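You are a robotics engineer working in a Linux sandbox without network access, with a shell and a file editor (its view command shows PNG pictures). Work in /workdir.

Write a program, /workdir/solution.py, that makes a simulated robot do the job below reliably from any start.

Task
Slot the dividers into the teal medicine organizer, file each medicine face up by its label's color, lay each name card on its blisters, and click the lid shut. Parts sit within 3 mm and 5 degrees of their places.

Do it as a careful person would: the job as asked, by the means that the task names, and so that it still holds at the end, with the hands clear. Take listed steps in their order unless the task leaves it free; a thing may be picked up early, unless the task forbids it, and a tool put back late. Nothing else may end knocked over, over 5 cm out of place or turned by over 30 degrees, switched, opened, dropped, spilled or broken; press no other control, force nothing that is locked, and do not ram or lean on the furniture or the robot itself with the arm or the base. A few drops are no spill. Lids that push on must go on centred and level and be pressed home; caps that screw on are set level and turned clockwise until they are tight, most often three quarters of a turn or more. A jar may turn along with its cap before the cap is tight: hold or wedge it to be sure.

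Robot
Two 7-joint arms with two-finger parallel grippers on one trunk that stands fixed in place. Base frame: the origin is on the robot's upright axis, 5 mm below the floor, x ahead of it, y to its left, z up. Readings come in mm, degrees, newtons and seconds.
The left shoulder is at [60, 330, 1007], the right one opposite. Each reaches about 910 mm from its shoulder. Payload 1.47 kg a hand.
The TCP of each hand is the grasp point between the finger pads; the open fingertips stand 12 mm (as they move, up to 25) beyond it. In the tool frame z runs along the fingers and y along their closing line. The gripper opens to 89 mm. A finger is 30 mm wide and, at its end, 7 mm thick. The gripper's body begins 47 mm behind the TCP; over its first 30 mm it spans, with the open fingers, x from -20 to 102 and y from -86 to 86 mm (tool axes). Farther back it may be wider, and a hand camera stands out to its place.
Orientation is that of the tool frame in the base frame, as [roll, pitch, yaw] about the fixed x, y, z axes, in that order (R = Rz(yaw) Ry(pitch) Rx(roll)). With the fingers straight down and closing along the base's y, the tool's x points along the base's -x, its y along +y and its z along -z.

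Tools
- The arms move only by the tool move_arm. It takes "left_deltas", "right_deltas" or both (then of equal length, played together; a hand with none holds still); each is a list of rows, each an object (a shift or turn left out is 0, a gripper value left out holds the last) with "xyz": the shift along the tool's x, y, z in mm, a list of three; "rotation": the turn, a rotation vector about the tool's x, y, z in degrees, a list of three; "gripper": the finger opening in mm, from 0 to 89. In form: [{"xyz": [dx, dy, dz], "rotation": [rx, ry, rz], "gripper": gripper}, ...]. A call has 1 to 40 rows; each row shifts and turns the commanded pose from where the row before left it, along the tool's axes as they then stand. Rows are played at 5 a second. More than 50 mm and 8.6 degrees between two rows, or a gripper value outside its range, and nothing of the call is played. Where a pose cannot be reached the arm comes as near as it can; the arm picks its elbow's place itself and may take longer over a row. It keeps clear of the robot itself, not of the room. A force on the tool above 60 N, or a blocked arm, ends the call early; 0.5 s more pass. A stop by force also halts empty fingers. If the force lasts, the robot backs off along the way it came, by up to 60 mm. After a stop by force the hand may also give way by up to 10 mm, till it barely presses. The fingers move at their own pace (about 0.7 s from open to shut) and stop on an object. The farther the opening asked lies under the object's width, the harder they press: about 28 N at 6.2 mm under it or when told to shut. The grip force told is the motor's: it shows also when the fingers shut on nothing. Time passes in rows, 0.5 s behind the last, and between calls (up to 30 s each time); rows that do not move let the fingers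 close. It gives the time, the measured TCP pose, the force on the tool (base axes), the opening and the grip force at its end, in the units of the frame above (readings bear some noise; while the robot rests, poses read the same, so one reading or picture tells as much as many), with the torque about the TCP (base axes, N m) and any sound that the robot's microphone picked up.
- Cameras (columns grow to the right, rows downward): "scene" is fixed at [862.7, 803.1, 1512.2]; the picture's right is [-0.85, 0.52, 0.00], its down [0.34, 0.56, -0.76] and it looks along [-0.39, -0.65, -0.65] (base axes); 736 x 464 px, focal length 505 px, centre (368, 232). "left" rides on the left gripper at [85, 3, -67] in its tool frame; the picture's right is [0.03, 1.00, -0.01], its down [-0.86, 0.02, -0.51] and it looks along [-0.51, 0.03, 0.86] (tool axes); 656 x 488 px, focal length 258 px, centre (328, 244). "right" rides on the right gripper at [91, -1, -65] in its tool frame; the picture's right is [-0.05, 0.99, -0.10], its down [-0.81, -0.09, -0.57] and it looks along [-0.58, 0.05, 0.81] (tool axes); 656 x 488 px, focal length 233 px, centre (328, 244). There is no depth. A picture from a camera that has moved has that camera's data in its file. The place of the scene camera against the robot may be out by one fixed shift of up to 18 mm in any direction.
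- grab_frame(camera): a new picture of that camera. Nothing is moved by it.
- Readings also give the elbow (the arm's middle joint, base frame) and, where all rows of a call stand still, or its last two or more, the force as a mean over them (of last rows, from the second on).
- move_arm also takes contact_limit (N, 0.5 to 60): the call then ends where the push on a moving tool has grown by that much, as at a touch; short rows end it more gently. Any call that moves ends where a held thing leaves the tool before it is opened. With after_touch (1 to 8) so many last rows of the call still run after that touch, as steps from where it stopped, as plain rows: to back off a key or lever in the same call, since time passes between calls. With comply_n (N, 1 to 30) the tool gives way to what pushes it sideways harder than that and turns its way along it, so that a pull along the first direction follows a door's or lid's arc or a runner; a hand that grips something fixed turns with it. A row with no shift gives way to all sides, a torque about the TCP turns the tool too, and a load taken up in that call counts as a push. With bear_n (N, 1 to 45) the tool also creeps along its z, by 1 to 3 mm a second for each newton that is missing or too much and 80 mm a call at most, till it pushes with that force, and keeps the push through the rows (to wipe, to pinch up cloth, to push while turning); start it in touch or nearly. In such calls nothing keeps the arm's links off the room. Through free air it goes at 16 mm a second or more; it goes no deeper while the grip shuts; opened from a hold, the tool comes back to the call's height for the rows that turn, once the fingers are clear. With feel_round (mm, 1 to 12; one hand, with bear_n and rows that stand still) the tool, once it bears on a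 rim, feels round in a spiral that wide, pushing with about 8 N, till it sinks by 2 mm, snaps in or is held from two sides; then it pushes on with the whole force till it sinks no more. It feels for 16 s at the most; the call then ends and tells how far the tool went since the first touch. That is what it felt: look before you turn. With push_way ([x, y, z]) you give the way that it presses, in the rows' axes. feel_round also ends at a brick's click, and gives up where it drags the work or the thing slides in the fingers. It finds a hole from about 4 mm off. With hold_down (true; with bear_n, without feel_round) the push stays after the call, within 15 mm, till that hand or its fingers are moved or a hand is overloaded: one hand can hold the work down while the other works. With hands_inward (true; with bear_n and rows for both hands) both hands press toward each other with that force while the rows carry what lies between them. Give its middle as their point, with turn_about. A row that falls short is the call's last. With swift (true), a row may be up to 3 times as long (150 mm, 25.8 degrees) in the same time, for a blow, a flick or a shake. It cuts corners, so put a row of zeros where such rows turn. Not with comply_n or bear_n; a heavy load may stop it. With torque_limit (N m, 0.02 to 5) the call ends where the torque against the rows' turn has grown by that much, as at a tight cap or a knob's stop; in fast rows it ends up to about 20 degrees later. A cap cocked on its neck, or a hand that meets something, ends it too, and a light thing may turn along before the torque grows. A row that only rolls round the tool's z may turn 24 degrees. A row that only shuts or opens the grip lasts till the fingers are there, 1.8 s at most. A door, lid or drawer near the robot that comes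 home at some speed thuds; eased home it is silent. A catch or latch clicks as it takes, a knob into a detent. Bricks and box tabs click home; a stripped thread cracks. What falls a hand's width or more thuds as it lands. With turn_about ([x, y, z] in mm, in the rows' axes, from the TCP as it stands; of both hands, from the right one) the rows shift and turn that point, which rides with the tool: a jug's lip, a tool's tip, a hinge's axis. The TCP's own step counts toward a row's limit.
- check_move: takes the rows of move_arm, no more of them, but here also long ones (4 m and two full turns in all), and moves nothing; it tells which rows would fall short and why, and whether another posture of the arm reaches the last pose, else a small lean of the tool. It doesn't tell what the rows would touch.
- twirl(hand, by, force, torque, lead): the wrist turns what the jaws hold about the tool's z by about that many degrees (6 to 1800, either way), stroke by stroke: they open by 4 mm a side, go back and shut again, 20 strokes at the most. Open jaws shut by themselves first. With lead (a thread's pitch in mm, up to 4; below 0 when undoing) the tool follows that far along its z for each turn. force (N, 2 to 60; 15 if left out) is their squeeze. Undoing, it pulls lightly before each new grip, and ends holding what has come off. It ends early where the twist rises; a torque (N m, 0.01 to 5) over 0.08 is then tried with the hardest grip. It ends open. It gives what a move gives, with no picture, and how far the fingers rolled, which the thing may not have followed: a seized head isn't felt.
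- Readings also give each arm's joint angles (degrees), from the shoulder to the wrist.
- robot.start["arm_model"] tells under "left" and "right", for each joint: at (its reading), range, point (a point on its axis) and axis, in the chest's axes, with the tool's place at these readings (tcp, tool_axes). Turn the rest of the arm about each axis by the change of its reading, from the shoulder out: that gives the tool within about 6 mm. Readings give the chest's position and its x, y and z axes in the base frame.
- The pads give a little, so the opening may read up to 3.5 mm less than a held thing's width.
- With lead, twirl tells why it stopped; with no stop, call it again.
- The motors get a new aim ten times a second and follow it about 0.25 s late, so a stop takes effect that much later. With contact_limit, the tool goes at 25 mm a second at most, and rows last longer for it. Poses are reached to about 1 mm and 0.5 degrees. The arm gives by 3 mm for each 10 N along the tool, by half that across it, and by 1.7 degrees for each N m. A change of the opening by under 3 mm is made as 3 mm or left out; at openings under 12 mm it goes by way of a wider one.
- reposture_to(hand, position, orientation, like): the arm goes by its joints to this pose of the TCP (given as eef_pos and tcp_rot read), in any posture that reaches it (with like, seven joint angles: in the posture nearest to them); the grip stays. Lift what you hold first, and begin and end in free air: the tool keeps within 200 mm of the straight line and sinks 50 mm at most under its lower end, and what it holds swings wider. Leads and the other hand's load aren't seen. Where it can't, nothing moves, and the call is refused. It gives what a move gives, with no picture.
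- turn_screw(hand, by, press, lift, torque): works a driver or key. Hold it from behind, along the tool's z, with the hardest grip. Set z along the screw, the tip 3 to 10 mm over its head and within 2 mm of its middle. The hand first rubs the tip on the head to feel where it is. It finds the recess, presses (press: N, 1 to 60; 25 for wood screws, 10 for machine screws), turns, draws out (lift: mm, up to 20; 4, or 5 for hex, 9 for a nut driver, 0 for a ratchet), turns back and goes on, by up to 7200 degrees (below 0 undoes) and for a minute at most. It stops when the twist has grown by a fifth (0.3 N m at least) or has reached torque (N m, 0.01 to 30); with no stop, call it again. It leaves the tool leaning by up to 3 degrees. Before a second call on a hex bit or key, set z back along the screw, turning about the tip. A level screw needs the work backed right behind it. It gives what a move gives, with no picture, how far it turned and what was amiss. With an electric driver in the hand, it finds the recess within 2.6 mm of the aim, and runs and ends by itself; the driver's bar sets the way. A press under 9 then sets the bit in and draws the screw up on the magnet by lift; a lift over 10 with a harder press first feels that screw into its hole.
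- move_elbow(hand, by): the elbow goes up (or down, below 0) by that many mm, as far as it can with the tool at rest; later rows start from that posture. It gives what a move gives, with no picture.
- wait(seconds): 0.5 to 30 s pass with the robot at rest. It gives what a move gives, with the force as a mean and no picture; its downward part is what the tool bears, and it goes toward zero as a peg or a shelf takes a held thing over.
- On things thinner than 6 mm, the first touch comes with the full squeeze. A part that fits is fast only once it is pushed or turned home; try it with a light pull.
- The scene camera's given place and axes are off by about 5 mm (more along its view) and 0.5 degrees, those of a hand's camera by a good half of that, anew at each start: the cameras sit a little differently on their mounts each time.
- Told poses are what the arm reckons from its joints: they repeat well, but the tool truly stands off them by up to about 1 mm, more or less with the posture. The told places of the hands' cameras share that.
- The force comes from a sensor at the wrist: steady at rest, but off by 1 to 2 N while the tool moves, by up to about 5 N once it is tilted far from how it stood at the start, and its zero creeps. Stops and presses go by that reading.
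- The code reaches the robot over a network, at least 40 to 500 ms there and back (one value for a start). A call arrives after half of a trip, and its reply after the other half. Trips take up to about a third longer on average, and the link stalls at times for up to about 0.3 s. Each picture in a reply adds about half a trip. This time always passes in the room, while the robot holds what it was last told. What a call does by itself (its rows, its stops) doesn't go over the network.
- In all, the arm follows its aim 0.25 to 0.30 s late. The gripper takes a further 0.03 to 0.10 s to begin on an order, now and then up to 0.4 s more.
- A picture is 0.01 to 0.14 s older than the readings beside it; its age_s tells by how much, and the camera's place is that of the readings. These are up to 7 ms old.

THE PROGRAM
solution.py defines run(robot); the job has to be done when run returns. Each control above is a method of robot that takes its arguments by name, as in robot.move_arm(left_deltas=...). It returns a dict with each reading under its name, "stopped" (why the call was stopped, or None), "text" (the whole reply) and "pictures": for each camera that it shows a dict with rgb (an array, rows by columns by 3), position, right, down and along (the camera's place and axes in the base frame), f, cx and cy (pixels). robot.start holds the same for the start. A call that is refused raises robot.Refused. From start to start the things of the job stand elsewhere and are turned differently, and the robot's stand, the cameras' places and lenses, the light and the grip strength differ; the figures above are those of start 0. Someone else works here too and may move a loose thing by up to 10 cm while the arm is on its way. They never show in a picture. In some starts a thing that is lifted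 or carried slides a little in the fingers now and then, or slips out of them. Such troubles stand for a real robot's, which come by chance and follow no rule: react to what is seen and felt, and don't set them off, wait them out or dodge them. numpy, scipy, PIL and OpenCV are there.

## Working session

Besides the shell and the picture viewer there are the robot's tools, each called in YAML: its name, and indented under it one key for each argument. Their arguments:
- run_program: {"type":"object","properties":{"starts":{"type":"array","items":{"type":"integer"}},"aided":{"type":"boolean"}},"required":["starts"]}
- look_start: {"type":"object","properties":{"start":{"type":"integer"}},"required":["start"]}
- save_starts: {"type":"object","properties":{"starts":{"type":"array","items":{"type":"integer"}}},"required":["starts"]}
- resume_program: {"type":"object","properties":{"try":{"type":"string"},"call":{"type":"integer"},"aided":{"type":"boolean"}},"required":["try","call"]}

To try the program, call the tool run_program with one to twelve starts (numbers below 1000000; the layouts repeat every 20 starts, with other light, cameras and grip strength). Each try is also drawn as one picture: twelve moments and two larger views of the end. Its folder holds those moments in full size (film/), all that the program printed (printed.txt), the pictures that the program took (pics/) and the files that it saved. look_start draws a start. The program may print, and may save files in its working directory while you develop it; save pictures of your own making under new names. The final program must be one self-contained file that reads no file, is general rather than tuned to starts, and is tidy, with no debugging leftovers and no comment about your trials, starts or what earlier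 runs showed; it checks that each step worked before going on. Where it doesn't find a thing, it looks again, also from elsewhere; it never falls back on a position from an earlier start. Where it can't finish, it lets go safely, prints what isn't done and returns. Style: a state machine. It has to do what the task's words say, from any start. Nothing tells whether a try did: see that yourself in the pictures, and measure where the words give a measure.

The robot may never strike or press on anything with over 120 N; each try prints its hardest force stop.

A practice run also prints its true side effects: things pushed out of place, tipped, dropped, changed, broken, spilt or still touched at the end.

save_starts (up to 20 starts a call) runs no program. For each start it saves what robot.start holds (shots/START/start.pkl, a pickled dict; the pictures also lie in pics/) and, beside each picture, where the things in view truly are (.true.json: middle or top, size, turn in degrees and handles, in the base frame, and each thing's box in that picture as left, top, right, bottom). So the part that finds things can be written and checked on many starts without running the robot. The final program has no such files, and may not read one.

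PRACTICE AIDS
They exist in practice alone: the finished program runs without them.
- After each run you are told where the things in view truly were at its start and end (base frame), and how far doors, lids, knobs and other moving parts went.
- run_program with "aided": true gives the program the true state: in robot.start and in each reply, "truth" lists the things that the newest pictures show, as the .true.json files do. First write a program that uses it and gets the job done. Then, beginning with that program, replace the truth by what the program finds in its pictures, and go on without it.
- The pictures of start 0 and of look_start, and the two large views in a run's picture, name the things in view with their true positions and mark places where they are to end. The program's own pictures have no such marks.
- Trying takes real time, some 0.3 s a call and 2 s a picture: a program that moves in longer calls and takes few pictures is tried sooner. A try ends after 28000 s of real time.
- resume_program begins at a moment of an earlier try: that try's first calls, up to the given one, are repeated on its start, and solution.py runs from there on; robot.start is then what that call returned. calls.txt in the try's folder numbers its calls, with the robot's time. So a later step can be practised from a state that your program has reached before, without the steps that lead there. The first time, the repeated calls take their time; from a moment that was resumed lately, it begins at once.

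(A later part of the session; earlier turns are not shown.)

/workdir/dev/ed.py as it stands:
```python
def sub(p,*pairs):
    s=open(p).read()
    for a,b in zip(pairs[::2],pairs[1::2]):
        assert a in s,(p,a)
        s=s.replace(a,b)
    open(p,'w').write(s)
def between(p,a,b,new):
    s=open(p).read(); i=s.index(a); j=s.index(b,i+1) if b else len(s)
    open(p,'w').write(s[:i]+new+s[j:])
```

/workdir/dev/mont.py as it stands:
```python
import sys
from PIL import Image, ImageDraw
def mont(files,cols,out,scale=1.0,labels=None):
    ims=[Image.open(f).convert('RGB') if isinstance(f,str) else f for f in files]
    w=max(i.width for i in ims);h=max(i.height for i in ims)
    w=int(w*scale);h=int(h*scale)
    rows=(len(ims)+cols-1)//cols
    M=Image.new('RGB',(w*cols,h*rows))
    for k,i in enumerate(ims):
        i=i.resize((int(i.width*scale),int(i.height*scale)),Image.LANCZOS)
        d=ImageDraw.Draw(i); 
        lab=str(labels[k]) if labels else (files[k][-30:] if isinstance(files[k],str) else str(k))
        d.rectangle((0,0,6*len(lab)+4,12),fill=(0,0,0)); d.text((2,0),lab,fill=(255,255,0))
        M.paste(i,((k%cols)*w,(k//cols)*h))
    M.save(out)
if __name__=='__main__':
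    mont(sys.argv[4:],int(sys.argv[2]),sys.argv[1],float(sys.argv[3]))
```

run_program:
  starts: [306,307,308,309,310]
  aided: true

```text
start 306: the program ran to its end; ended at 1193 s after 517 calls; force stops 0; side effects: none; picture: runs/018_start306/film.png
truly, at the start (base frame, mm): teal medicine organizer middle [554.0, 30.0, 843.0], turned -100.0 degrees; white divider middle [487.0, -170.0, 845.0], turned 88.0 degrees; white divider middle [486.0, -202.0, 845.0], turned 88.0 degrees; white divider middle [485.0, -234.0, 845.0], turned 88.0 degrees; white divider middle [484.0, -266.0, 845.0], turned 88.0 degrees; cold and cough carton middle [572.0, 197.0, 834.0], turned 70.0 degrees; antacid tub middle [713.0, 251.0, 838.0], turned 80.0 degrees; lip gel pot middle [650.0, 194.0, 834.0], turned 10.0 degrees; blue blister bundle middle [529.0, 330.0, 833.0], turned -127.0 degrees; cramp relief card middle [574.0, -330.0, 838.0], turned -103.0 degrees; green blister bundle middle [633.0, 415.0, 833.0], turned -158.0 degrees; gas relief card middle [608.0, -181.0, 838.0], turned -103.0 degrees; pink blister bundle middle [648.0, 275.0, 833.0], turned -34.0 degrees; allergy relief card middle [591.0, -256.0, 838.0], turned -103.0 degrees; divider holder middle [486.0, -218.0, 830.0], turned -92.0 degrees; teal medicine organizer lid middle [673.0, 9.0, 933.0], turned to 122.0 degrees (shut 0.0, open 122.0)
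truly, at the end (base frame, mm): teal medicine organizer middle [555.0, 30.0, 843.0], turned -100.0 degrees; white divider middle [585.0, -13.0, 844.0], turned -100.0 degrees; white divider middle [527.0, 74.0, 844.0], turned 80.0 degrees; white divider middle [599.0, 61.0, 844.0], turned 80.0 degrees; white divider middle [513.0, 0.0, 844.0], turned 80.0 degrees; cold and cough carton middle [606.0, 98.0, 838.0], turned 79.0 degrees; antacid tub middle [593.0, 24.0, 842.0], turned 156.0 degrees; lip gel pot middle [579.0, -50.0, 838.0], turned -3.0 degrees; blue blister bundle middle [533.0, 111.0, 837.0], turned -100.0 degrees; cramp relief card middle [533.0, 110.0, 848.0], turned -100.0 degrees; green blister bundle middle [519.0, 36.0, 837.0], turned -101.0 degrees; gas relief card middle [519.0, 37.0, 848.0], turned -100.0 degrees; pink blister bundle middle [507.0, -36.0, 837.0], turned -100.0 degrees; allergy relief card middle [507.0, -38.0, 848.0], turned -99.0 degrees; divider holder middle [486.0, -219.0, 830.0], turned -91.0 degrees
truly, parts that move: teal medicine organizer lid turns from 0 (shut) to 122 (open) degrees: 122 at the start, -0 to 122 on the way, -0 at the end; scale tare button slides from 0 (shut) to 2 (open) mm: -0 at the start, -0 to -0 on the way, -0 at the end; printer power key slides from 0 (shut) to 2 (open) mm: -0 at the start, -0 to -0 on the way, -0 at the end; next name key slides from 0 (shut) to 2 (open) mm: -0 at the start, -0 to -0 on the way, -0 at the end; print key slides from 0 (shut) to 2 (open) mm: -0 at the start, -0 to -0 on the way, -0 at the end; left drawer slides from 0 (shut) to 340 (open) mm: 0 at the start, 0 to 0 on the way, 0 at the end
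38 carry: the white divider slipped out of the fingers
75 hand_over: the white divider slipped out of the fingers
113 grasp: the fingers missed the white divider
154 grasp: the fingers missed the white divider
192 grasp: the white divider slipped out of the fingers
341 grasp: the hand met something on its way to the blue blister bundle
516 The organizer is filled and shut.
END n13 pib 2.2 put 1.4 whd 1.3 yaw 1 tilt 0

start 307: the program ran to its end; ended at 812 s after 399 calls; force stops 1, the hardest at 60 N; side effects: none; picture: runs/018_start307/film.png
truly, at the start (base frame, mm): teal medicine organizer middle [371.0, -79.0, 840.0], turned -99.0 degrees; white divider middle [308.0, -257.0, 837.0], turned 99.0 degrees; white divider middle [331.0, -307.0, 842.0], turned 98.0 degrees; white divider middle [335.0, -338.0, 842.0], turned 98.0 degrees; white divider middle [340.0, -370.0, 842.0], turned 98.0 degrees; cold and cough carton middle [470.0, 172.0, 831.0], turned 124.0 degrees; antacid tub middle [522.0, 263.0, 835.0], turned 34.0 degrees; lip gel pot middle [463.0, 70.0, 831.0], turned -166.0 degrees; blue blister bundle middle [395.0, 158.0, 830.0], turned 138.0 degrees; cramp relief card middle [438.0, -450.0, 835.0], turned -99.0 degrees; green blister bundle middle [394.0, 255.0, 830.0], turned -25.0 degrees; gas relief card middle [465.0, -281.0, 835.0], turned -99.0 degrees; pink blister bundle middle [360.0, 97.0, 830.0], turned -54.0 degrees; allergy relief card middle [451.0, -366.0, 835.0], turned -99.0 degrees; card rest middle [451.0, -366.0, 827.0], turned -99.0 degrees; print key middle [560.0, -336.0, 864.0], slid to -0.0 (shut 0.0, open 2.0)
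truly, at the end (base frame, mm): teal medicine organizer middle [372.0, -79.0, 840.0], turned -99.0 degrees; white divider middle [415.0, -48.0, 841.0], turned -99.0 degrees; white divider middle [404.0, -123.0, 841.0], turned -99.0 degrees; white divider middle [343.0, -37.0, 841.0], turned 81.0 degrees; white divider middle [331.0, -111.0, 841.0], turned 81.0 degrees; cold and cough carton middle [421.0, -12.0, 835.0], turned 81.0 degrees; antacid tub middle [409.0, -86.0, 839.0], turned 35.0 degrees; lip gel pot middle [397.0, -159.0, 836.0], turned -43.0 degrees; blue blister bundle middle [349.0, -1.0, 834.0], turned 82.0 degrees; cramp relief card middle [348.0, 1.0, 845.0], turned -99.0 degrees; green blister bundle middle [337.0, -73.0, 834.0], turned -99.0 degrees; pink blister bundle middle [325.0, -149.0, 834.0], turned -99.0 degrees; allergy relief card middle [325.0, -147.0, 845.0], turned -99.0 degrees; digital thermometer middle [486.0, -514.0, 825.0], turned -99.0 degrees; thermometer key middle [494.0, -468.0, 831.0], slid to -0.0 (shut 0.0, open 2.0); softgel blister middle [475.0, -646.0, 823.0], turned -80.0 degrees
truly, parts that move: print key slides from 0 (shut) to 2 (open) mm: -0 at the start, -0 to -0 on the way, -0 at the end; teal medicine organizer lid turns from 0 (shut) to 122 (open) degrees: 122 at the start, -0 to 122 on the way, -0 at the end; printer power key slides from 0 (shut) to 2 (open) mm: -0 at the start, -0 to -0 on the way, -0 at the end; scale tare button slides from 0 (shut) to 2 (open) mm: -0 at the start, -0 to -0 on the way, -0 at the end; thermometer key slides from 0 (shut) to 2 (open) mm: -0 at the start, -0 to -0 on the way, -0 at the end; next name key slides from 0 (shut) to 2 (open) mm: -0 at the start, -0 to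 -0 on the way, -0 at the end; left drawer slides from 0 (shut) to 340 (open) mm: 0 at the start, 0 to 0 on the way, 0 at the end
36 grasp: the white divider slipped out of the fingers
72 carry: the white divider slipped out of the fingers
109 hand_over: the white divider slipped out of the fingers
398 The organizer is filled and shut.
END n12 blb 2.5 rec 1.8 whd 1.4 yaw 1 tilt 0

start 308: the program ran to its end; ended at 2636 s after 1026 calls; force stops 0; side effects: none; picture: runs/018_start308/film.png
truly, at the start (base frame, mm): teal medicine organizer middle [475.0, 32.0, 845.0], turned -87.0 degrees; white divider middle [402.0, -124.0, 847.0], turned 95.0 degrees; white divider middle [405.0, -155.0, 847.0], turned 95.0 degrees; white divider middle [407.0, -187.0, 847.0], turned 95.0 degrees; white divider middle [404.0, -237.0, 842.0], turned 94.0 degrees; cold and cough carton middle [444.0, 213.0, 836.0], turned -169.0 degrees; antacid tub middle [374.0, 282.0, 840.0], turned 11.0 degrees; lip gel pot middle [530.0, 372.0, 836.0], turned 127.0 degrees; blue blister bundle middle [470.0, 322.0, 834.0], turned -76.0 degrees; cramp relief card middle [555.0, -295.0, 839.0], turned -85.0 degrees; green blister bundle middle [547.0, 205.0, 834.0], turned 146.0 degrees; gas relief card middle [539.0, -124.0, 839.0], turned -85.0 degrees; pink blister bundle middle [397.0, 386.0, 834.0], turned 164.0 degrees; allergy relief card middle [547.0, -209.0, 839.0], turned -85.0 degrees; divider holder middle [406.0, -171.0, 831.0], turned -85.0 degrees; teal medicine organizer lid middle [595.0, 37.0, 935.0], turned to 122.0 degrees (shut 0.0, open 122.0)
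truly, at the end (base frame, mm): teal medicine organizer middle [463.0, 37.0, 845.0], turned -87.0 degrees; white divider middle [402.0, -124.0, 847.0], turned 95.0 degrees; white divider middle [405.0, -155.0, 847.0], turned 95.0 degrees; white divider middle [407.0, -187.0, 847.0], turned 95.0 degrees; white divider middle [499.0, 54.0, 829.0], turned 9.0 degrees; cold and cough carton middle [444.0, 213.0, 836.0], turned -169.0 degrees; antacid tub middle [374.0, 282.0, 840.0], turned 11.0 degrees; lip gel pot middle [530.0, 372.0, 836.0], turned 127.0 degrees; blue blister bundle middle [470.0, 322.0, 834.0], turned -76.0 degrees; cramp relief card middle [555.0, -295.0, 839.0], turned -85.0 degrees; green blister bundle middle [547.0, 205.0, 834.0], turned 146.0 degrees; gas relief card middle [539.0, -124.0, 839.0], turned -85.0 degrees; pink blister bundle middle [397.0, 386.0, 834.0], turned 164.0 degrees; allergy relief card middle [547.0, -209.0, 839.0], turned -85.0 degrees; sponge middle [597.0, 529.0, 840.0]
truly, parts that move: teal medicine organizer lid turns from 0 (shut) to 122 (open) degrees: 122 at the start, 122 to 122 on the way, 122 at the end; scale tare button slides from 0 (shut) to 2 (open) mm: -0 at the start, -0 to -0 on the way, -0 at the end; print key slides from 0 (shut) to 2 (open) mm: -0 at the start, -0 to -0 on the way, -0 at the end; next name key slides from 0 (shut) to 2 (open) mm: -0 at the start, -0 to -0 on the way, -0 at the end
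37 carry: the white divider slipped out of the fingers
69 grasp: the hand met something on its way to the white divider
103 grasp: the hand met something on its way to the white divider
136 grasp: the hand met something on its way to the white divider
169 grasp: the hand met something on its way to the white divider
204 grasp: the hand met something on its way to the white divider
237 grasp: the hand met something on its way to the white divider
273 grasp: the hand met something on its way to the white divider
307 grasp: the hand met something on its way to the white divider
342 grasp: the hand met something on its way to the white divider
377 grasp: the hand met something on its way to the white divider
411 grasp: the hand met something on its way to the white divider
444 grasp: the hand met something on its way to the white divider
480 grasp: the hand met something on its way to the white divider
515 grasp: the hand met something on its way to the white divider
548 grasp: the hand met something on its way to the white divider
590 hand_over: the white divider slipped out of the fingers
656 grasp: the fingers missed the white divider
694 grasp: the white divider slipped out of the fingers
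760 grasp: the fingers missed the white divider
797 grasp: the fingers missed the white divider
860 grasp: the white divider slipped out of the fingers
897 grasp: the fingers missed the white divider
948 grasp: the white divider slipped out of the fingers
985 grasp: the white divider slipped out of the fingers
1022 grasp: the white divider slipped out of the fingers
1025 Not done: white divider, white divider, white divider, white divider, red carton, purple t
END n13 pib 427.6 bln 426.5 yep 409.3 yaw 84 tilt 90

start 309: the program ran to its end; ended at 2835 s after 981 calls; force stops 0; side effects: none; picture: runs/018_start309/film.png
truly, at the start (base frame, mm): teal medicine organizer middle [430.0, -10.0, 844.0], turned -87.0 degrees; white divider middle [384.0, -173.0, 846.0], turned 98.0 degrees; white divider middle [389.0, -205.0, 846.0], turned 98.0 degrees; white divider middle [393.0, -236.0, 846.0], turned 98.0 degrees; white divider middle [398.0, -268.0, 846.0], turned 98.0 degrees; cold and cough carton middle [477.0, 166.0, 835.0], turned -10.0 degrees; antacid tub middle [376.0, 195.0, 839.0], turned -144.0 degrees; lip gel pot middle [362.0, 307.0, 835.0], turned -78.0 degrees; blue blister bundle middle [551.0, 355.0, 834.0], turned 73.0 degrees; cramp relief card middle [529.0, -345.0, 838.0], turned -85.0 degrees; green blister bundle middle [376.0, 373.0, 834.0], turned -109.0 degrees; gas relief card middle [516.0, -192.0, 838.0], turned -85.0 degrees; pink blister bundle middle [474.0, 242.0, 834.0], turned 90.0 degrees; allergy relief card middle [523.0, -268.0, 838.0], turned -85.0 degrees; divider holder middle [391.0, -221.0, 831.0], turned -82.0 degrees; teal medicine organizer lid middle [551.0, -5.0, 934.0], turned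 to 122.0 degrees (shut 0.0, open 122.0)
truly, at the end (base frame, mm): teal medicine organizer middle [432.0, -23.0, 844.0], turned -88.0 degrees; white divider middle [469.0, 16.0, 845.0], turned 92.0 degrees; white divider middle [389.0, -212.0, 846.0], turned 97.0 degrees; white divider middle [397.0, -62.0, 845.0], turned 92.0 degrees; white divider middle [395.0, 13.0, 845.0], turned 92.0 degrees; cold and cough carton middle [477.0, 166.0, 835.0], turned -10.0 degrees; antacid tub middle [376.0, 195.0, 839.0], turned -144.0 degrees; lip gel pot middle [362.0, 307.0, 835.0], turned -78.0 degrees; blue blister bundle middle [551.0, 355.0, 834.0], turned 73.0 degrees; cramp relief card middle [529.0, -345.0, 838.0], turned -85.0 degrees; green blister bundle middle [376.0, 373.0, 834.0], turned -109.0 degrees; gas relief card middle [516.0, -192.0, 838.0], turned -85.0 degrees; pink blister bundle middle [474.0, 242.0, 834.0], turned 90.0 degrees; allergy relief card middle [523.0, -268.0, 838.0], turned -85.0 degrees; softgel blister middle [604.0, -606.0, 827.0], turned -33.0 degrees; divider holder middle [391.0, -229.0, 831.0], turned -83.0 degrees
truly, parts that move: teal medicine organizer lid turns from 0 (shut) to 122 (open) degrees: 122 at the start, 122 to 122 on the way, 122 at the end; scale tare button slides from 0 (shut) to 2 (open) mm: -0 at the start, -0 to -0 on the way, -0 at the end; print key slides from 0 (shut) to 2 (open) mm: -0 at the start, -0 to -0 on the way, -0 at the end; next name key slides from 0 (shut) to 2 (open) mm: -0 at the start, -0 to -0 on the way, -0 at the end; thermometer key slides from 0 (shut) to 2 (open) mm: -0 at the start, -0 to -0 on the way, -0 at the end; left drawer slides from 0 (shut) to 340 (open) mm: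 0 at the start, 0 to 0 on the way, 0 at the end
37 carry: the white divider slipped out of the fingers
67 approach: the white divider is not where it was
104 hand_over: the white divider slipped out of the fingers
160 approach: the white divider is not where it was
222 carry: the white divider slipped out of the fingers
280 approach: the white divider is not where it was
319 grasp: the white divider slipped out of the fingers
353 grasp: the hand met something on its way to the white divider
386 grasp: the hand met something on its way to the white divider
422 grasp: the hand met something on its way to the white divider
456 grasp: the hand met something on its way to the white divider
489 grasp: the hand met something on its way to the white divider
524 grasp: the hand met something on its way to the white divider
557 grasp: the hand met something on its way to the white divider
591 grasp: the hand met something on its way to the white divider
625 grasp: the hand met something on its way to the white divider
659 grasp: the hand met something on its way to the white divider
691 grasp: the hand met something on its way to the white divider
725 grasp: the hand met something on its way to the white divider
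763 grasp: the hand met something on its way to the white divider
796 grasp: the hand met something on its way to the white divider
829 grasp: the hand met something on its way to the white divider
866 grasp: the white divider slipped out of the fingers
900 grasp: the hand met something on its way to the white divider
980 Not done: white divider, red carton, purple tub, yellow pot, blue blister bundle, green bl
END n13 bln 418.9 yep 418.8 grb 397.8 yaw 21 tilt 7

start 310: the program ran to its end; ended at 1078 s after 501 calls; force stops 0; side effects: none; picture: runs/018_start310/film.png
truly, at the start (base frame, mm): teal medicine organizer middle [436.0, 85.0, 848.0], turned -88.0 degrees; white divider middle [428.0, -101.0, 850.0], turned 65.0 degrees; white divider middle [414.0, -130.0, 850.0], turned 65.0 degrees; white divider middle [400.0, -159.0, 850.0], turned 65.0 degrees; white divider middle [370.0, -207.0, 845.0], turned 61.0 degrees; cold and cough carton middle [557.0, 486.0, 839.0], turned 23.0 degrees; antacid tub middle [436.0, 496.0, 843.0], turned 159.0 degrees; lip gel pot middle [576.0, 247.0, 839.0], turned 157.0 degrees; blue blister bundle middle [440.0, 331.0, 837.0], turned 102.0 degrees; cramp relief card middle [514.0, -281.0, 842.0], turned -86.0 degrees; green blister bundle middle [510.0, 272.0, 837.0], turned -130.0 degrees; gas relief card middle [501.0, -109.0, 842.0], turned -86.0 degrees; pink blister bundle middle [475.0, 448.0, 837.0], turned -117.0 degrees; allergy relief card middle [508.0, -195.0, 842.0], turned -86.0 degrees; teal medicine organizer lid middle [557.0, 89.0, 938.0], turned to 122.0 degrees (shut 0.0, open 122.0); divider holder middle [407.0, -145.0, 834.0], turned -115.0 degrees
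truly, at the end (base frame, mm): teal medicine organizer middle [444.0, 89.0, 848.0], turned -87.0 degrees; white divider middle [410.0, 50.0, 849.0], turned 93.0 degrees; white divider middle [406.0, 125.0, 849.0], turned 93.0 degrees; white divider middle [483.0, 54.0, 849.0], turned 93.0 degrees; white divider middle [479.0, 129.0, 849.0], turned 93.0 degrees; cold and cough carton middle [478.0, 165.0, 843.0], turned 93.0 degrees; antacid tub middle [482.0, 91.0, 847.0], turned -141.0 degrees; lip gel pot middle [486.0, 15.0, 843.0], turned -116.0 degrees; blue blister bundle middle [405.0, 162.0, 841.0], turned 92.0 degrees; cramp relief card middle [405.0, 161.0, 853.0], turned -87.0 degrees; green blister bundle middle [409.0, 88.0, 841.0], turned -88.0 degrees; gas relief card middle [407.0, 88.0, 853.0], turned -87.0 degrees; pink blister bundle middle [413.0, 12.0, 841.0], turned -87.0 degrees; allergy relief card middle [411.0, 14.0, 853.0], turned -87.0 degrees; softgel blister middle [509.0, -517.0, 831.0], turned -89.0 degrees; green carton flap middle [587.0, -569.0, 835.0], turned to 62.0 degrees (shut 0.0, open 95.0)
truly, parts that move: teal medicine organizer lid turns from 0 (shut) to 122 (open) degrees: 122 at the start, -0 to 122 on the way, -0 at the end; printer power key slides from 0 (shut) to 2 (open) mm: -0 at the start, -0 to -0 on the way, -0 at the end; scale tare button slides from 0 (shut) to 2 (open) mm: -0 at the start, -0 to -0 on the way, -0 at the end; green carton flap turns from 0 (shut) to 95 (open) degrees: 62 at the start, 62 to 62 on the way, 62 at the end; thermometer key slides from 0 (shut) to 2 (open) mm: -0 at the start, -0 to -0 on the way, -0 at the end; print key slides from 0 (shut) to 2 (open) mm: -0 at the start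, -0 to -0 on the way, -0 at the end; next name key slides from 0 (shut) to 2 (open) mm: -0 at the start, -0 to -0 on the way, -0 at the end; left drawer slides from 0 (shut) to 340 (open) mm: 0 at the start, 0 to 0 on the way, 0 at the end
71 carry: the white divider slipped out of the fingers
126 carry: the white divider slipped out of the fingers
168 grasp: the white divider slipped out of the fingers
206 hand_over: the white divider slipped out of the fingers
243 hand_over: the white divider slipped out of the fingers
500 The organizer is filled and shut.
END n13 pin 2.4 bln 1.9 grb 1.5 yaw 1 tilt 0
```

```bash
cd /workdir && cat dev/lg.py; python3 dev/lg.py 018_start306 66 77 | cut -c1-190; echo; python3 dev/lg.py 018_start307 100 111 | cut -c1-190
```

```text
import sys,re
t=open('/workdir/runs/%s/log.txt'%sys.argv[1]).read()
t=re.sub(r'\n.*stops so far.*','',t); t=re.sub(r'\n\s+err ',' e',t); t=re.sub(r' +',' ',t).replace('[ ','[').replace(' ]',']').replace('-0.0','0').replace('-0. ','0 ').replace('180.0','180').replace('the force on the tool changed by as much as was asked','force')
a,b=int(sys.argv[2]),int(sys.argv[3]); n=0
for l in t.split('\n'):
    m=re.match(r' ?(\d+) ',l)
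    if m: n=int(m[1])
    if a<=n<=b and (len(sys.argv)<5 or re.search(sys.argv[4],l)): print(l.strip()[:210])
66 pic left
67 184.4 l n3 577.0 -31.8 909.2 | -180 0.0 178.3 | F -0.1 0.0 0.1 | g 75.0 o 74.8 0.0 el 1215 j 21 36 19 -12 tw 40 e[0.4 0 -0.9] [0 0. 0.1]
68 pic left
-- grasp
69 188.3 l n12 577.7 -32.3 853.3 | -180 0.0 178.8 | F -0.5 0.0 0.0 | g o 74.8 0.0 el 1202 j 21 39 19 -13 tw 41 cont=4 e[-0.2 -0.1 1.] [0 0 0.1]
70 190.6 l n8 577.9 -32.2 843.7 | -180 0.0 178.8 | F 0.1 -0.1 0.7 | g o 74.8 0.3 el 1199 j 21 40 18 -14 tw 42 cont=3 STOP row 7 (left hand): force; the commanded pose now lies on the row's l
71 191.9 l n3 577.9 -32.4 843.7 | -180 0.0 178.9 | F -0.1 -0.2 0.7 | g o 75.2 0.1 el 1199 j 21 40 19 -14 tw 42 cont=3 STOP row 3 (left hand): force; the commanded pose now lies on the row's 
72 193.5 l n4 577.7 -32.4 845.7 | -179.9 0.0 178.8 | F 0.1 -0.1 0.1 | g o 74.8 0.1 el 1200 j 21 40 19 -14 tw 42
73 195.1 l n2 577.8 -32.4 845.9 | -179.9 0.0 179.4 | F 0.0 -0.2 0.1 | g 67.0 o 69.2 17.6 el 1200 j 21 40 18 -14 tw 42
74 196.6 l n4 577.4 -32.3 908.1 | -179.9 -0.1 179.3 | F -0.1 0.1 0.1 | g o 69.2 17.2 el 1214 j 21 36 20 -12 tw 41 e[0.4 0 -0.2] [0 0.1 0.1]
-- hand_over
75 202.2 l n38 537.4 20.3 956.6 | 153.5 -18.8 -9.7 | F -0.2 -0.3 -0.7 | g o 67.6 0.0 el 1294 j 20 6 9 36 tw 167 STOP row 24 (left hand): the held thing left the tool; e[4.9 8.9 44.6] [19.9 3
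PRINT hand_over: the white divider slipped out of the fingers
-- let_go
76 205.8 l n13 524.3 50.8 1009.3 | 153.5 -18.8 -9.8 | F 0.1 0.0 -0.6 | g o 67.6 0.0 el 1302 j 18 -3 7 34 tw 169 cont=12 e[-0.1 -0.1 -0.3] [0 0 0.1]
-- search
77 209.6 l n15 531.9 12.3 971.1 | 180 0.0 -103.7 | F -0.1 -0.1 0.0 | g 89.0 o 88.3 0.0 el 1266 j 22 20 14 -5 tw 113 e[0.3 -0.4 1.] [0 0. -0.2]

100 pic left
101 255.1 l n3 359.2 -232.1 901.0 | -180 -0.3 63.7 | F -0.4 -0.5 -0.3 | g 79.0 o 78.7 0.0 el 1212 j 61 36 1 -1 tw 306 e[1. -0.6 0.2] [0. 0.3 -0.2]
102 pic left
-- grasp
103 258.1 l n11 358.6 -233.7 847.6 | -179.7 0.0 63.2 | F -0.4 -0.6 0.0 | g o 78.7 0.1 el 1199 j 61 40 2 -1 tw 306 cont=4 e[-0.6 0.4 -0.4] [0.3 0 -0.1]
104 260.5 l n9 359.6 -233.4 835.4 | 180 0.1 62.8 | F 0.0 -0.6 0.7 | g o 79.2 0.5 el 1196 j 61 40 2 -1 tw 305 cont=3 STOP row 9 (left hand): force; the commanded pose now lies on the row's li
105 261.6 l n3 358.8 -233.1 835.5 | 180 0.1 62.8 | F -0.4 0.0 0.9 | g o 78.7 0.8 el 1197 j 61 40 2 -1 tw 305 cont=3 STOP row 3 (left hand): force; the commanded pose now lies on the row's li
106 263.2 l n5 358.7 -233.0 839.1 | -179.9 0.1 62.8 | F -0.2 -0.5 -0.1 | g o 78.7 0.1 el 1198 j 61 40 2 -1 tw 305
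107 269.0 l n2 358.7 -233.0 839.2 | -180 0.1 63.3 | F -0.3 -0.5 0.0 | g 67.0 o 68.8 2.9 el 1198 j 61 40 2 -1 tw 306
108 270.6 l n4 359.0 -233.3 900.9 | -180 0.1 63.3 | F -0.3 -0.5 -0.1 | g o 68.8 2.9 el 1212 j 61 36 2 -1 tw 306 e[-0.2 0.4 0.3] [0 0. -0.]
-- hand_over
109 272.6 l n20 347.1 -164.4 929.7 | 162.9 -3.6 14.0 | F -0.5 -0.4 0.0 | g o 66.9 0.1 el 1285 j 50 11 10 -0 tw 253 STOP row 8 (left hand): the held thing left the tool; e[41.8 28.9 107.6] [1
PRINT hand_over: the white divider slipped out of the fingers
-- let_go
110 275.8 l n13 339.3 -147.5 988.9 | 163.0 -3.5 14.1 | F -0.1 -0.5 -0.1 | g o 66.9 0.0 el 1296 j 49 3 10 1 tw 252 cont=12 e[0.2 0 -0.1] [0.1 -0.1 -0.1]
-- search
111 282.2 l n29 391.9 -83.0 969.2 | -179.8 0.1 173.7 | F -0.2 -0.4 0.0 | g 89.0 o 88.8 0.1 el 1284 j 33 12 20 -4 tw 48 e[-0.5 -0.3 -0.3] [0.2 -0.1 0.1]
```

```bash
cd /workdir && python3 dev/lg.py 018_start308 62 70 | cut -c1-170; echo; python3 dev/lg.py 018_start308 60 1030 'STOP|PRINT|FIT|cost| g [0-9.]+ o [0-9.]+ [1-9]' | cut -c1-135 | sed 's/el [0-9]* j.*tw [0-9]*//' | awk 'NR%1==0' | grep -v "STOP row [1-3] " | tail -n +4 | head -120
```

```text
62 132.8 l n5 452.5 121.9 973.7 | -180 0.0 -57.9 | F -0.2 -0.1 0.2 | g 89.0 o 88.8 0.0 el 1303 j 3 -6 24 2 tw 148 e[0.4 -0.4 -0.1] [0. 0. -0.]
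63 pic left
-- approach white divider cost 60 lean 0
64 166.7 l n15 527.2 102.0 933.7 | -179.8 -0.3 -155.3 | F -0.3 -0.1 0.4 | g 75.0 o 74.8 0.0 el 1283 j 2 12 26 -6 tw 55 e[0 0.7 1.1] [0.2 0.3 0.4]
65 pic left
66 168.2 l n3 508.5 36.5 910.4 | 179.7 0.2 -154.6 | F -0.1 -0.1 0.2 | g 75.0 o 74.8 0.1 el 1272 j 6 18 31 -11 tw 66 e[-0.3 -0.7 -0.6] [-0.3 -0.2 -0.3]
67 pic left
-- grasp
68 171.0 l n12 509.5 36.6 881.4 | -179.9 0.2 -154.6 | F -0.4 0.2 1.0 | g o 75.2 0.7 el 1267 j 6 20 30 -12 tw 67 cont=4 STOP row 9 (left hand): force; the commanded pose n
69 172.2 l n11 509.5 36.6 881.5 | -179.8 0.2 -154.6 | F -0.5 0.5 1.2 | g o 75.2 0.9 el 1267 j 6 20 30 -12 tw 67 cont=4 STOP row 3 (left hand): force; the commanded pose n
PRINT grasp: the hand met something on its way to the white divider
-- let_go
70 175.5 l n13 509.5 37.0 943.7 | -179.7 0.3 -154.6 | F -0.2 -0.2 0.1 | g o 74.8 0.0 el 1277 j 5 16 32 -9 tw 65 cont=12 e[-0.4 0.1 -0.2] [0.1 -0.1 0.]
-- search

-- approach white divider cost 87 lean 0
102 262.0 l n12 509.0 36.5 881.1 | 179.8 -0.1 -154.9 | F -0.5 0.5 1.2 | g o 75.2 0.8  cont=4 STOP row 9 (lef
PRINT grasp: the hand met something on its way to the white divider
-- approach white divider cost 133 lean 0
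135 347.5 l n11 509.6 36.3 881.4 | -180 0.1 -154.8 | F -0.2 -0.1 0.9 | g o 75.2 0.1  cont=4 STOP row 8 (lef
PRINT grasp: the hand met something on its way to the white divider
-- approach white divider cost 173 lean 0
168 430.7 l n11 509.9 36.6 881.7 | 179.9 -0.1 -154.8 | F -0.3 0.5 1.1 | g o 75.2 0.9  cont=4 STOP row 8 (left
PRINT grasp: the hand met something on its way to the white divider
-- approach white divider cost 207 lean 0
203 525.0 l n12 509.4 35.6 881.0 | 179.7 0.1 -155.1 | F -0.5 0.5 0.9 | g o 75.2 0.5  cont=4 STOP row 9 (left
PRINT grasp: the hand met something on its way to the white divider
-- approach white divider cost 103 lean 25
236 610.9 l n11 496.9 31.9 887.3 | 179.9 -25.2 25.1 | F -0.4 0.6 0.9 | g o 74.8 0.1  cont=4 STOP row 7 (l
PRINT grasp: the hand met something on its way to the white divider
-- approach white divider cost 252 lean 0
272 707.3 l n11 508.9 36.3 881.4 | -179.8 -0.3 -154.8 | F -0.6 0.5 1.1 | g o 75.2 0.8  cont=4 STOP row 8 (le
PRINT grasp: the hand met something on its way to the white divider
-- approach white divider cost 161 lean 30
306 801.0 l n11 492.8 28.5 888.0 | -179.7 -30.1 24.5 | F -0.4 0.4 0.8 | g o 72.8 0.1  cont=4 STOP row 6 (
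PRINT grasp: the hand met something on its way to the white divider
-- approach white divider cost 294 lean 0
341 899.9 l n12 509.9 37.1 881.3 | 179.7 0.0 -154.8 | F -0.5 0.0 1.4 | g o 75.2 0.4  cont=4 STOP row 9 (left 
PRINT grasp: the hand met something on its way to the white divider
-- approach white divider cost 332 lean 0
376 986.7 l n11 510.3 37.1 881.1 | 179.6 -0.2 -154.5 | F -1.0 0.9 1.0 | g o 75.2 0.5  cont=4 STOP row 8 (lef
PRINT grasp: the hand met something on its way to the white divider
-- approach white divider cost 367 lean 0
410 1077.5 l n12 509.3 37.1 881.1 | 179.7 0.0 -154.5 | F -1.1 0.9 1.2 | g o 75.2 0.4  cont=4 STOP row 9 (lef
PRINT grasp: the hand met something on its way to the white divider
-- approach white divider cost 181 lean 25
443 1161.6 l n12 498.5 31.8 887.1 | 179.9 -25.4 25.1 | F -0.4 0.4 1.0 | g o 74.8 0.1  cont=4 STOP row 8 (
PRINT grasp: the hand met something on its way to the white divider
-- approach white divider cost 413 lean 0
479 1257.5 l n11 509.9 37.3 881.5 | -179.9 0.0 -155.0 | F -1.0 0.6 1.5 | g o 75.2 0.3  cont=4 STOP row 8 (le
PRINT grasp: the hand met something on its way to the white divider
-- approach white divider cost 148 lean 25
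514 1350.8 l n11 505.0 45.4 881.2 | 179.7 -24.7 -65.0 | F -0.2 0.3 1.1 | g o 38.8 0.0  cont=4 STOP row 10 
PRINT grasp: the hand met something on its way to the white divider
-- approach white divider cost 238 lean 25
547 1437.1 l n12 496.5 31.5 888.0 | -180 -25.0 25.1 | F -1.0 0.5 1.6 | g o 72.8 0.0  cont=4 STOP row 8 (l
PRINT grasp: the hand met something on its way to the white divider
-- approach white divider cost 451 lean 0
583 1535.7 l n11 508.8 37.0 877.8 | -179.9 0.1 -154.4 | F -1.0 0.3 0.0 | g o 74.4 0.1  cont=4 STOP row 9 (le
585 1540.4 l n8 508.9 36.6 845.8 | -179.9 -0.3 -154.8 | F -0.9 0.4 0.6 | g o 74.8 0.3  cont=3 STOP row 7 (le
588 1544.7 l n2 509.0 36.5 848.2 | 179.7 -0.3 -154.8 | F -1.0 0.4 0.3 | g 67.0 o 69.2 17.7 
590 1548.1 l n33 495.7 38.0 925.1 | 179.2 -9.0 -110.0 | F -1.0 0.8 0.1 | g o 66.8 0.1  STOP row 7 (left hand)
PRINT hand_over: the white divider slipped out of the fingers
-- approach white divider cost 106 lean 2
-- approach white divider cost 75 lean 0
652 1708.9 l n7 510.3 32.4 851.7 | 180 0.0 -177.4 | F -0.7 0.3 0.7 | g o 46.0 0.3  cont=3 STOP row 7 (left 
PRINT grasp: the fingers missed the white divider
-- approach white divider cost 92 lean 5
690 1802.3 l n8 497.6 32.3 852.9 | 180 -5.2 -177.7 | F -0.5 0.5 0.7 | g o 45.6 0.1  cont=3 STOP row 8 (left 
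693 1806.3 l n2 497.7 32.3 854.0 | 180 -5.2 -177.7 | F -0.6 0.1 0.1 | g 34.0 o 36.0 17.8 
PRINT grasp: the white divider slipped out of the fingers
-- approach white divider cost 129 lean 3
-- approach white divider cost 92 lean 5
756 1969.7 l n8 523.9 37.1 852.9 | -179.8 5.1 -177.3 | F -0.8 0.4 1.1 | g o 46.4 0.5  cont=3 STOP row 8 (le
PRINT grasp: the fingers missed the white divider
-- approach white divider cost 92 lean 5
793 2061.9 l n8 498.3 40.9 852.9 | 180 -5.3 -177.3 | F -0.6 -0.3 0.8 | g o 46.4 0.0  cont=3 STOP row 7 (left
PRINT grasp: the fingers missed the white divider
-- approach white divider cost 102 lean 20
856 2224.8 l n8 518.0 42.4 855.5 | 179.9 20.2 -177.5 | F -1.0 0.1 0.6 | g o 46.4 0.0  cont=3 STOP row 8 (le
859 2228.8 l n2 516.8 41.7 856.7 | 180 20.2 -177.5 | F -0.6 0.0 0.7 | g 34.0 o 36.0 17.7 
860 2230.3 l n4 494.6 40.5 914.0 | 180 20.3 -177.7 | F -0.9 0.1 0.7 | g o 33.5 0.1  STOP row 4 (left hand): 
PRINT grasp: the white divider slipped out of the fingers
-- approach white divider cost 92 lean 5
893 2317.8 l n8 517.9 47.5 853.0 | 180 5.0 -177.0 | F -1.0 0.5 1.3 | g o 46.0 0.1  cont=3 STOP row 7 (left 
PRINT grasp: the fingers missed the white divider
-- approach white divider cost 110 lean 2
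-- approach white divider cost 95 lean 2
-- approach white divider cost 106 lean 17
-- approach white divider cost 95 lean 10
944 2433.2 l n8 505.2 49.8 853.9 | 179.8 9.8 -177.0 | F -0.7 0.6 1.4 | g o 46.4 0.0  cont=3 STOP row 7 (left
947 2437.6 l n2 505.4 49.6 855.2 | -179.8 10.1 -177.0 | F -0.9 0.3 0.7 | g 34.0 o 35.6 17.7 
948 2439.1 l n4 493.5 49.4 914.9 | -179.7 10.2 -177.0 | F -1.0 0.3 0.4 | g o 33.5 0.0  STOP row 4 (left hand)
PRINT grasp: the white divider slipped out of the fingers
-- approach white divider cost 92 lean 5
981 2526.4 l n8 489.3 47.6 853.0 | 179.9 -4.9 -175.6 | F -1.2 0.3 1.0 | g o 46.4 0.0  cont=3 STOP row 8 (lef
984 2530.3 l n2 489.3 47.8 854.5 | -179.4 -5.1 -176.1 | F -0.6 0.1 0.6 | g 34.0 o 35.6 17.8 
PRINT grasp: the white divider slipped out of the fingers
-- approach white divider cost 92 lean 5
1018 2620.6 l n8 490.2 49.7 852.9 | 180 -5.1 -177.9 | F -1.2 0.4 1.3 | g o 45.6 0.2  cont=3 STOP row 7 (left 
1021 2624.8 l n2 489.6 50.0 854.1 | 180 -5.1 -178.3 | F -0.9 0.1 0.5 | g 34.0 o 36.0 17.3 
1022 2626.2 l n4 493.7 50.1 892.3 | 180 -5.0 -178.3 | F -0.6 0.4 1.1 | g o 33.5 0.1  STOP row 4 (left hand): 
PRINT grasp: the white divider slipped out of the fingers
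PRINT Not done: white divider, white divider, white divider, white divider, red carton, purple tub, yellow pot, blue blister bundle, gr
```

```bash
cd /workdir && cat dev/data.py | head -40; python3 dev/data.py 3 0.8 018_start308 67 650 688 754 979 1016
```

```text
import pickle,glob,json,os,numpy as np
from PIL import Image
from mont import mont
class Rec(dict):
    @property
    def pic(s):
        p=json.load(open(s['file'][:-4]+'.json')); p={k:np.array(v) if isinstance(v,list) else v for k,v in p.items()}
        p['rgb']=np.array(Image.open(s['file']).convert('RGB')); return p
def load(run):
    d='/workdir/runs/'+run; L=pickle.load(open(d+'/log.pkl','rb'))
    fs=sorted((f for f in glob.glob(d+'/pics/*.png') if not os.path.basename(f).startswith('000_')),key=lambda f:int(os.path.basename(f).split('_')[0]))
    fs=fs[len(fs)-len(L['pics']):]
    recs=[Rec(r,file=f,run=run) for r,f in zip(L['pics'],fs)]
    assert all(r['cam'] in r['file'] for r in recs)
    st=dict(L['start']); st['pictures']={c:Rec(file=d+'/pics/000_%s.png'%c).pic for c in('left','right','scene')}
    return st,recs
if __name__=='__main__':
    import sys
    ims=[];lab=[]
    for a in sys.argv[3:]:
        if '_' in a: R={r['n']:r for r in load(a)[1]}; nm=a
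        else:
            n=min(k for k in R if k>=int(a)); ims.append(R[n]['file']); lab.append('%s %d %s'%(nm,n,R[n]['state']))
    mont(ims,int(sys.argv[1]),'/workdir/tmp/m.png',float(sys.argv[2]),lab)Traceback (most recent call last):
  File "/workdir/dev/data.py", line 21, in <module>
    if '_' in a: R={r['n']:r for r in load(a)[1]}; nm=a
                                      ~~~~^^^
  File "/workdir/dev/data.py", line 14, in load
    assert all(r['cam'] in r['file'] for r in recs)
           ~~~^^^^^^^^^^^^^^^^^^^^^^^^^^^^^^^^^^^^^
AssertionError
```

View /workdir/tmp/m.png

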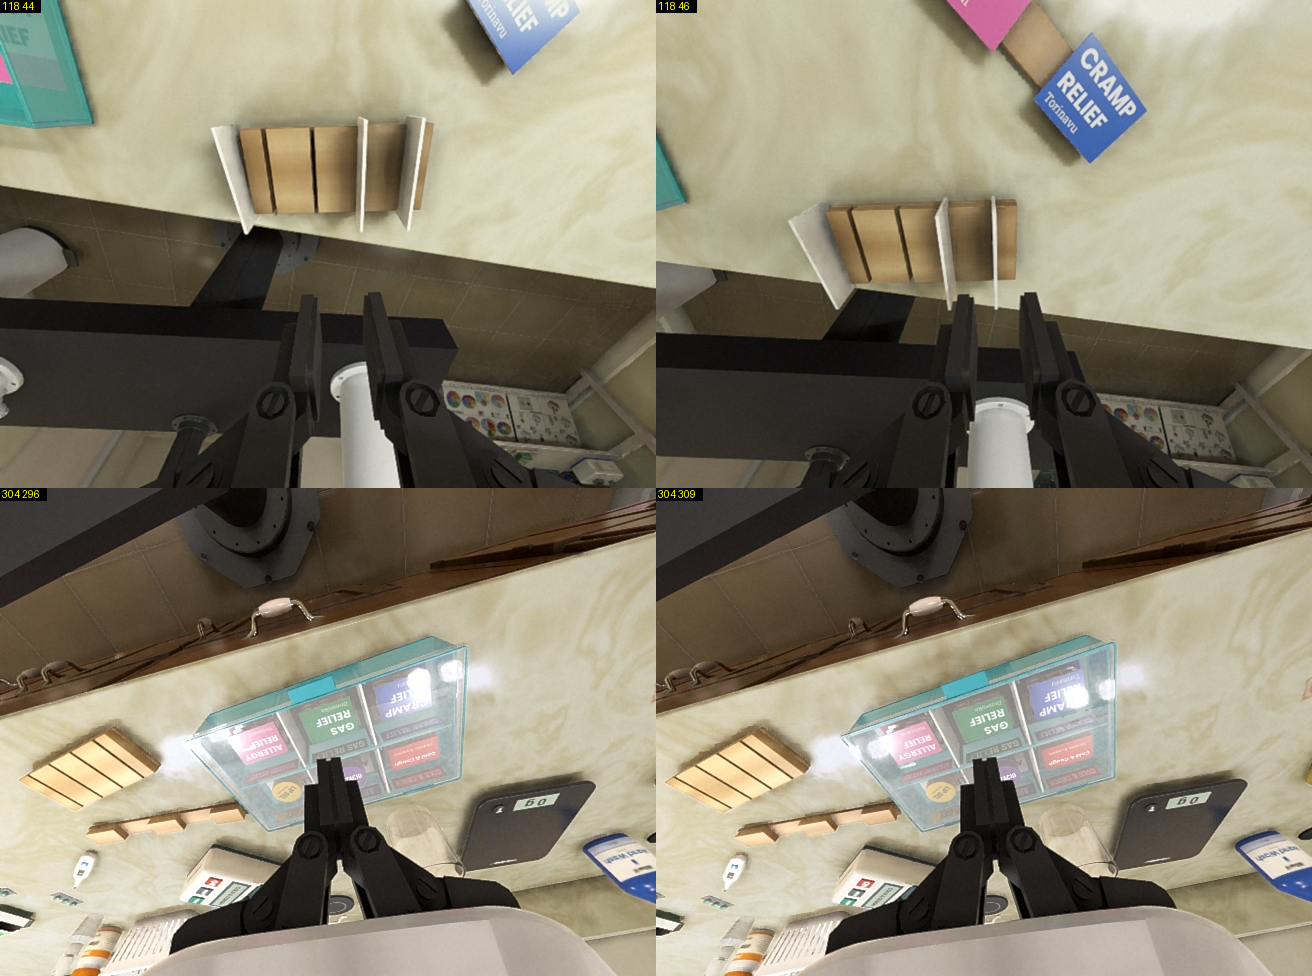

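```bash
cd /workdir && ls runs/018_start308/pics/*.png | wc -l; ls runs/018_start308/pics/*.png | sort -V | sed -n '1,6p;$p'; grep -c " pic " runs/018_start308/log.txt; python3 - <<'E'
import sys; sys.path.insert(0,'dev')
from ed import *
sub('dev/data.py',"if not os.path.basename(f).startswith('000_'))","if not os.path.basename(f).startswith('000_') and 'scene' not in f)","fs=fs[len(fs)-len(L['pics']):]","fs=fs[max(0,len(fs)-len(L['pics'])):]")
E
python3 dev/data.py 3 0.8 018_start308 67 650 688 754 979 1016
```

```text
414
runs/018_start308/pics/000_left.png
runs/018_start308/pics/000_right.png
runs/018_start308/pics/000_scene.png
runs/018_start308/pics/005_left.png
runs/018_start308/pics/007_left.png
runs/018_start308/pics/010_left.png
runs/018_start308/pics/1084_scene.png
410
```

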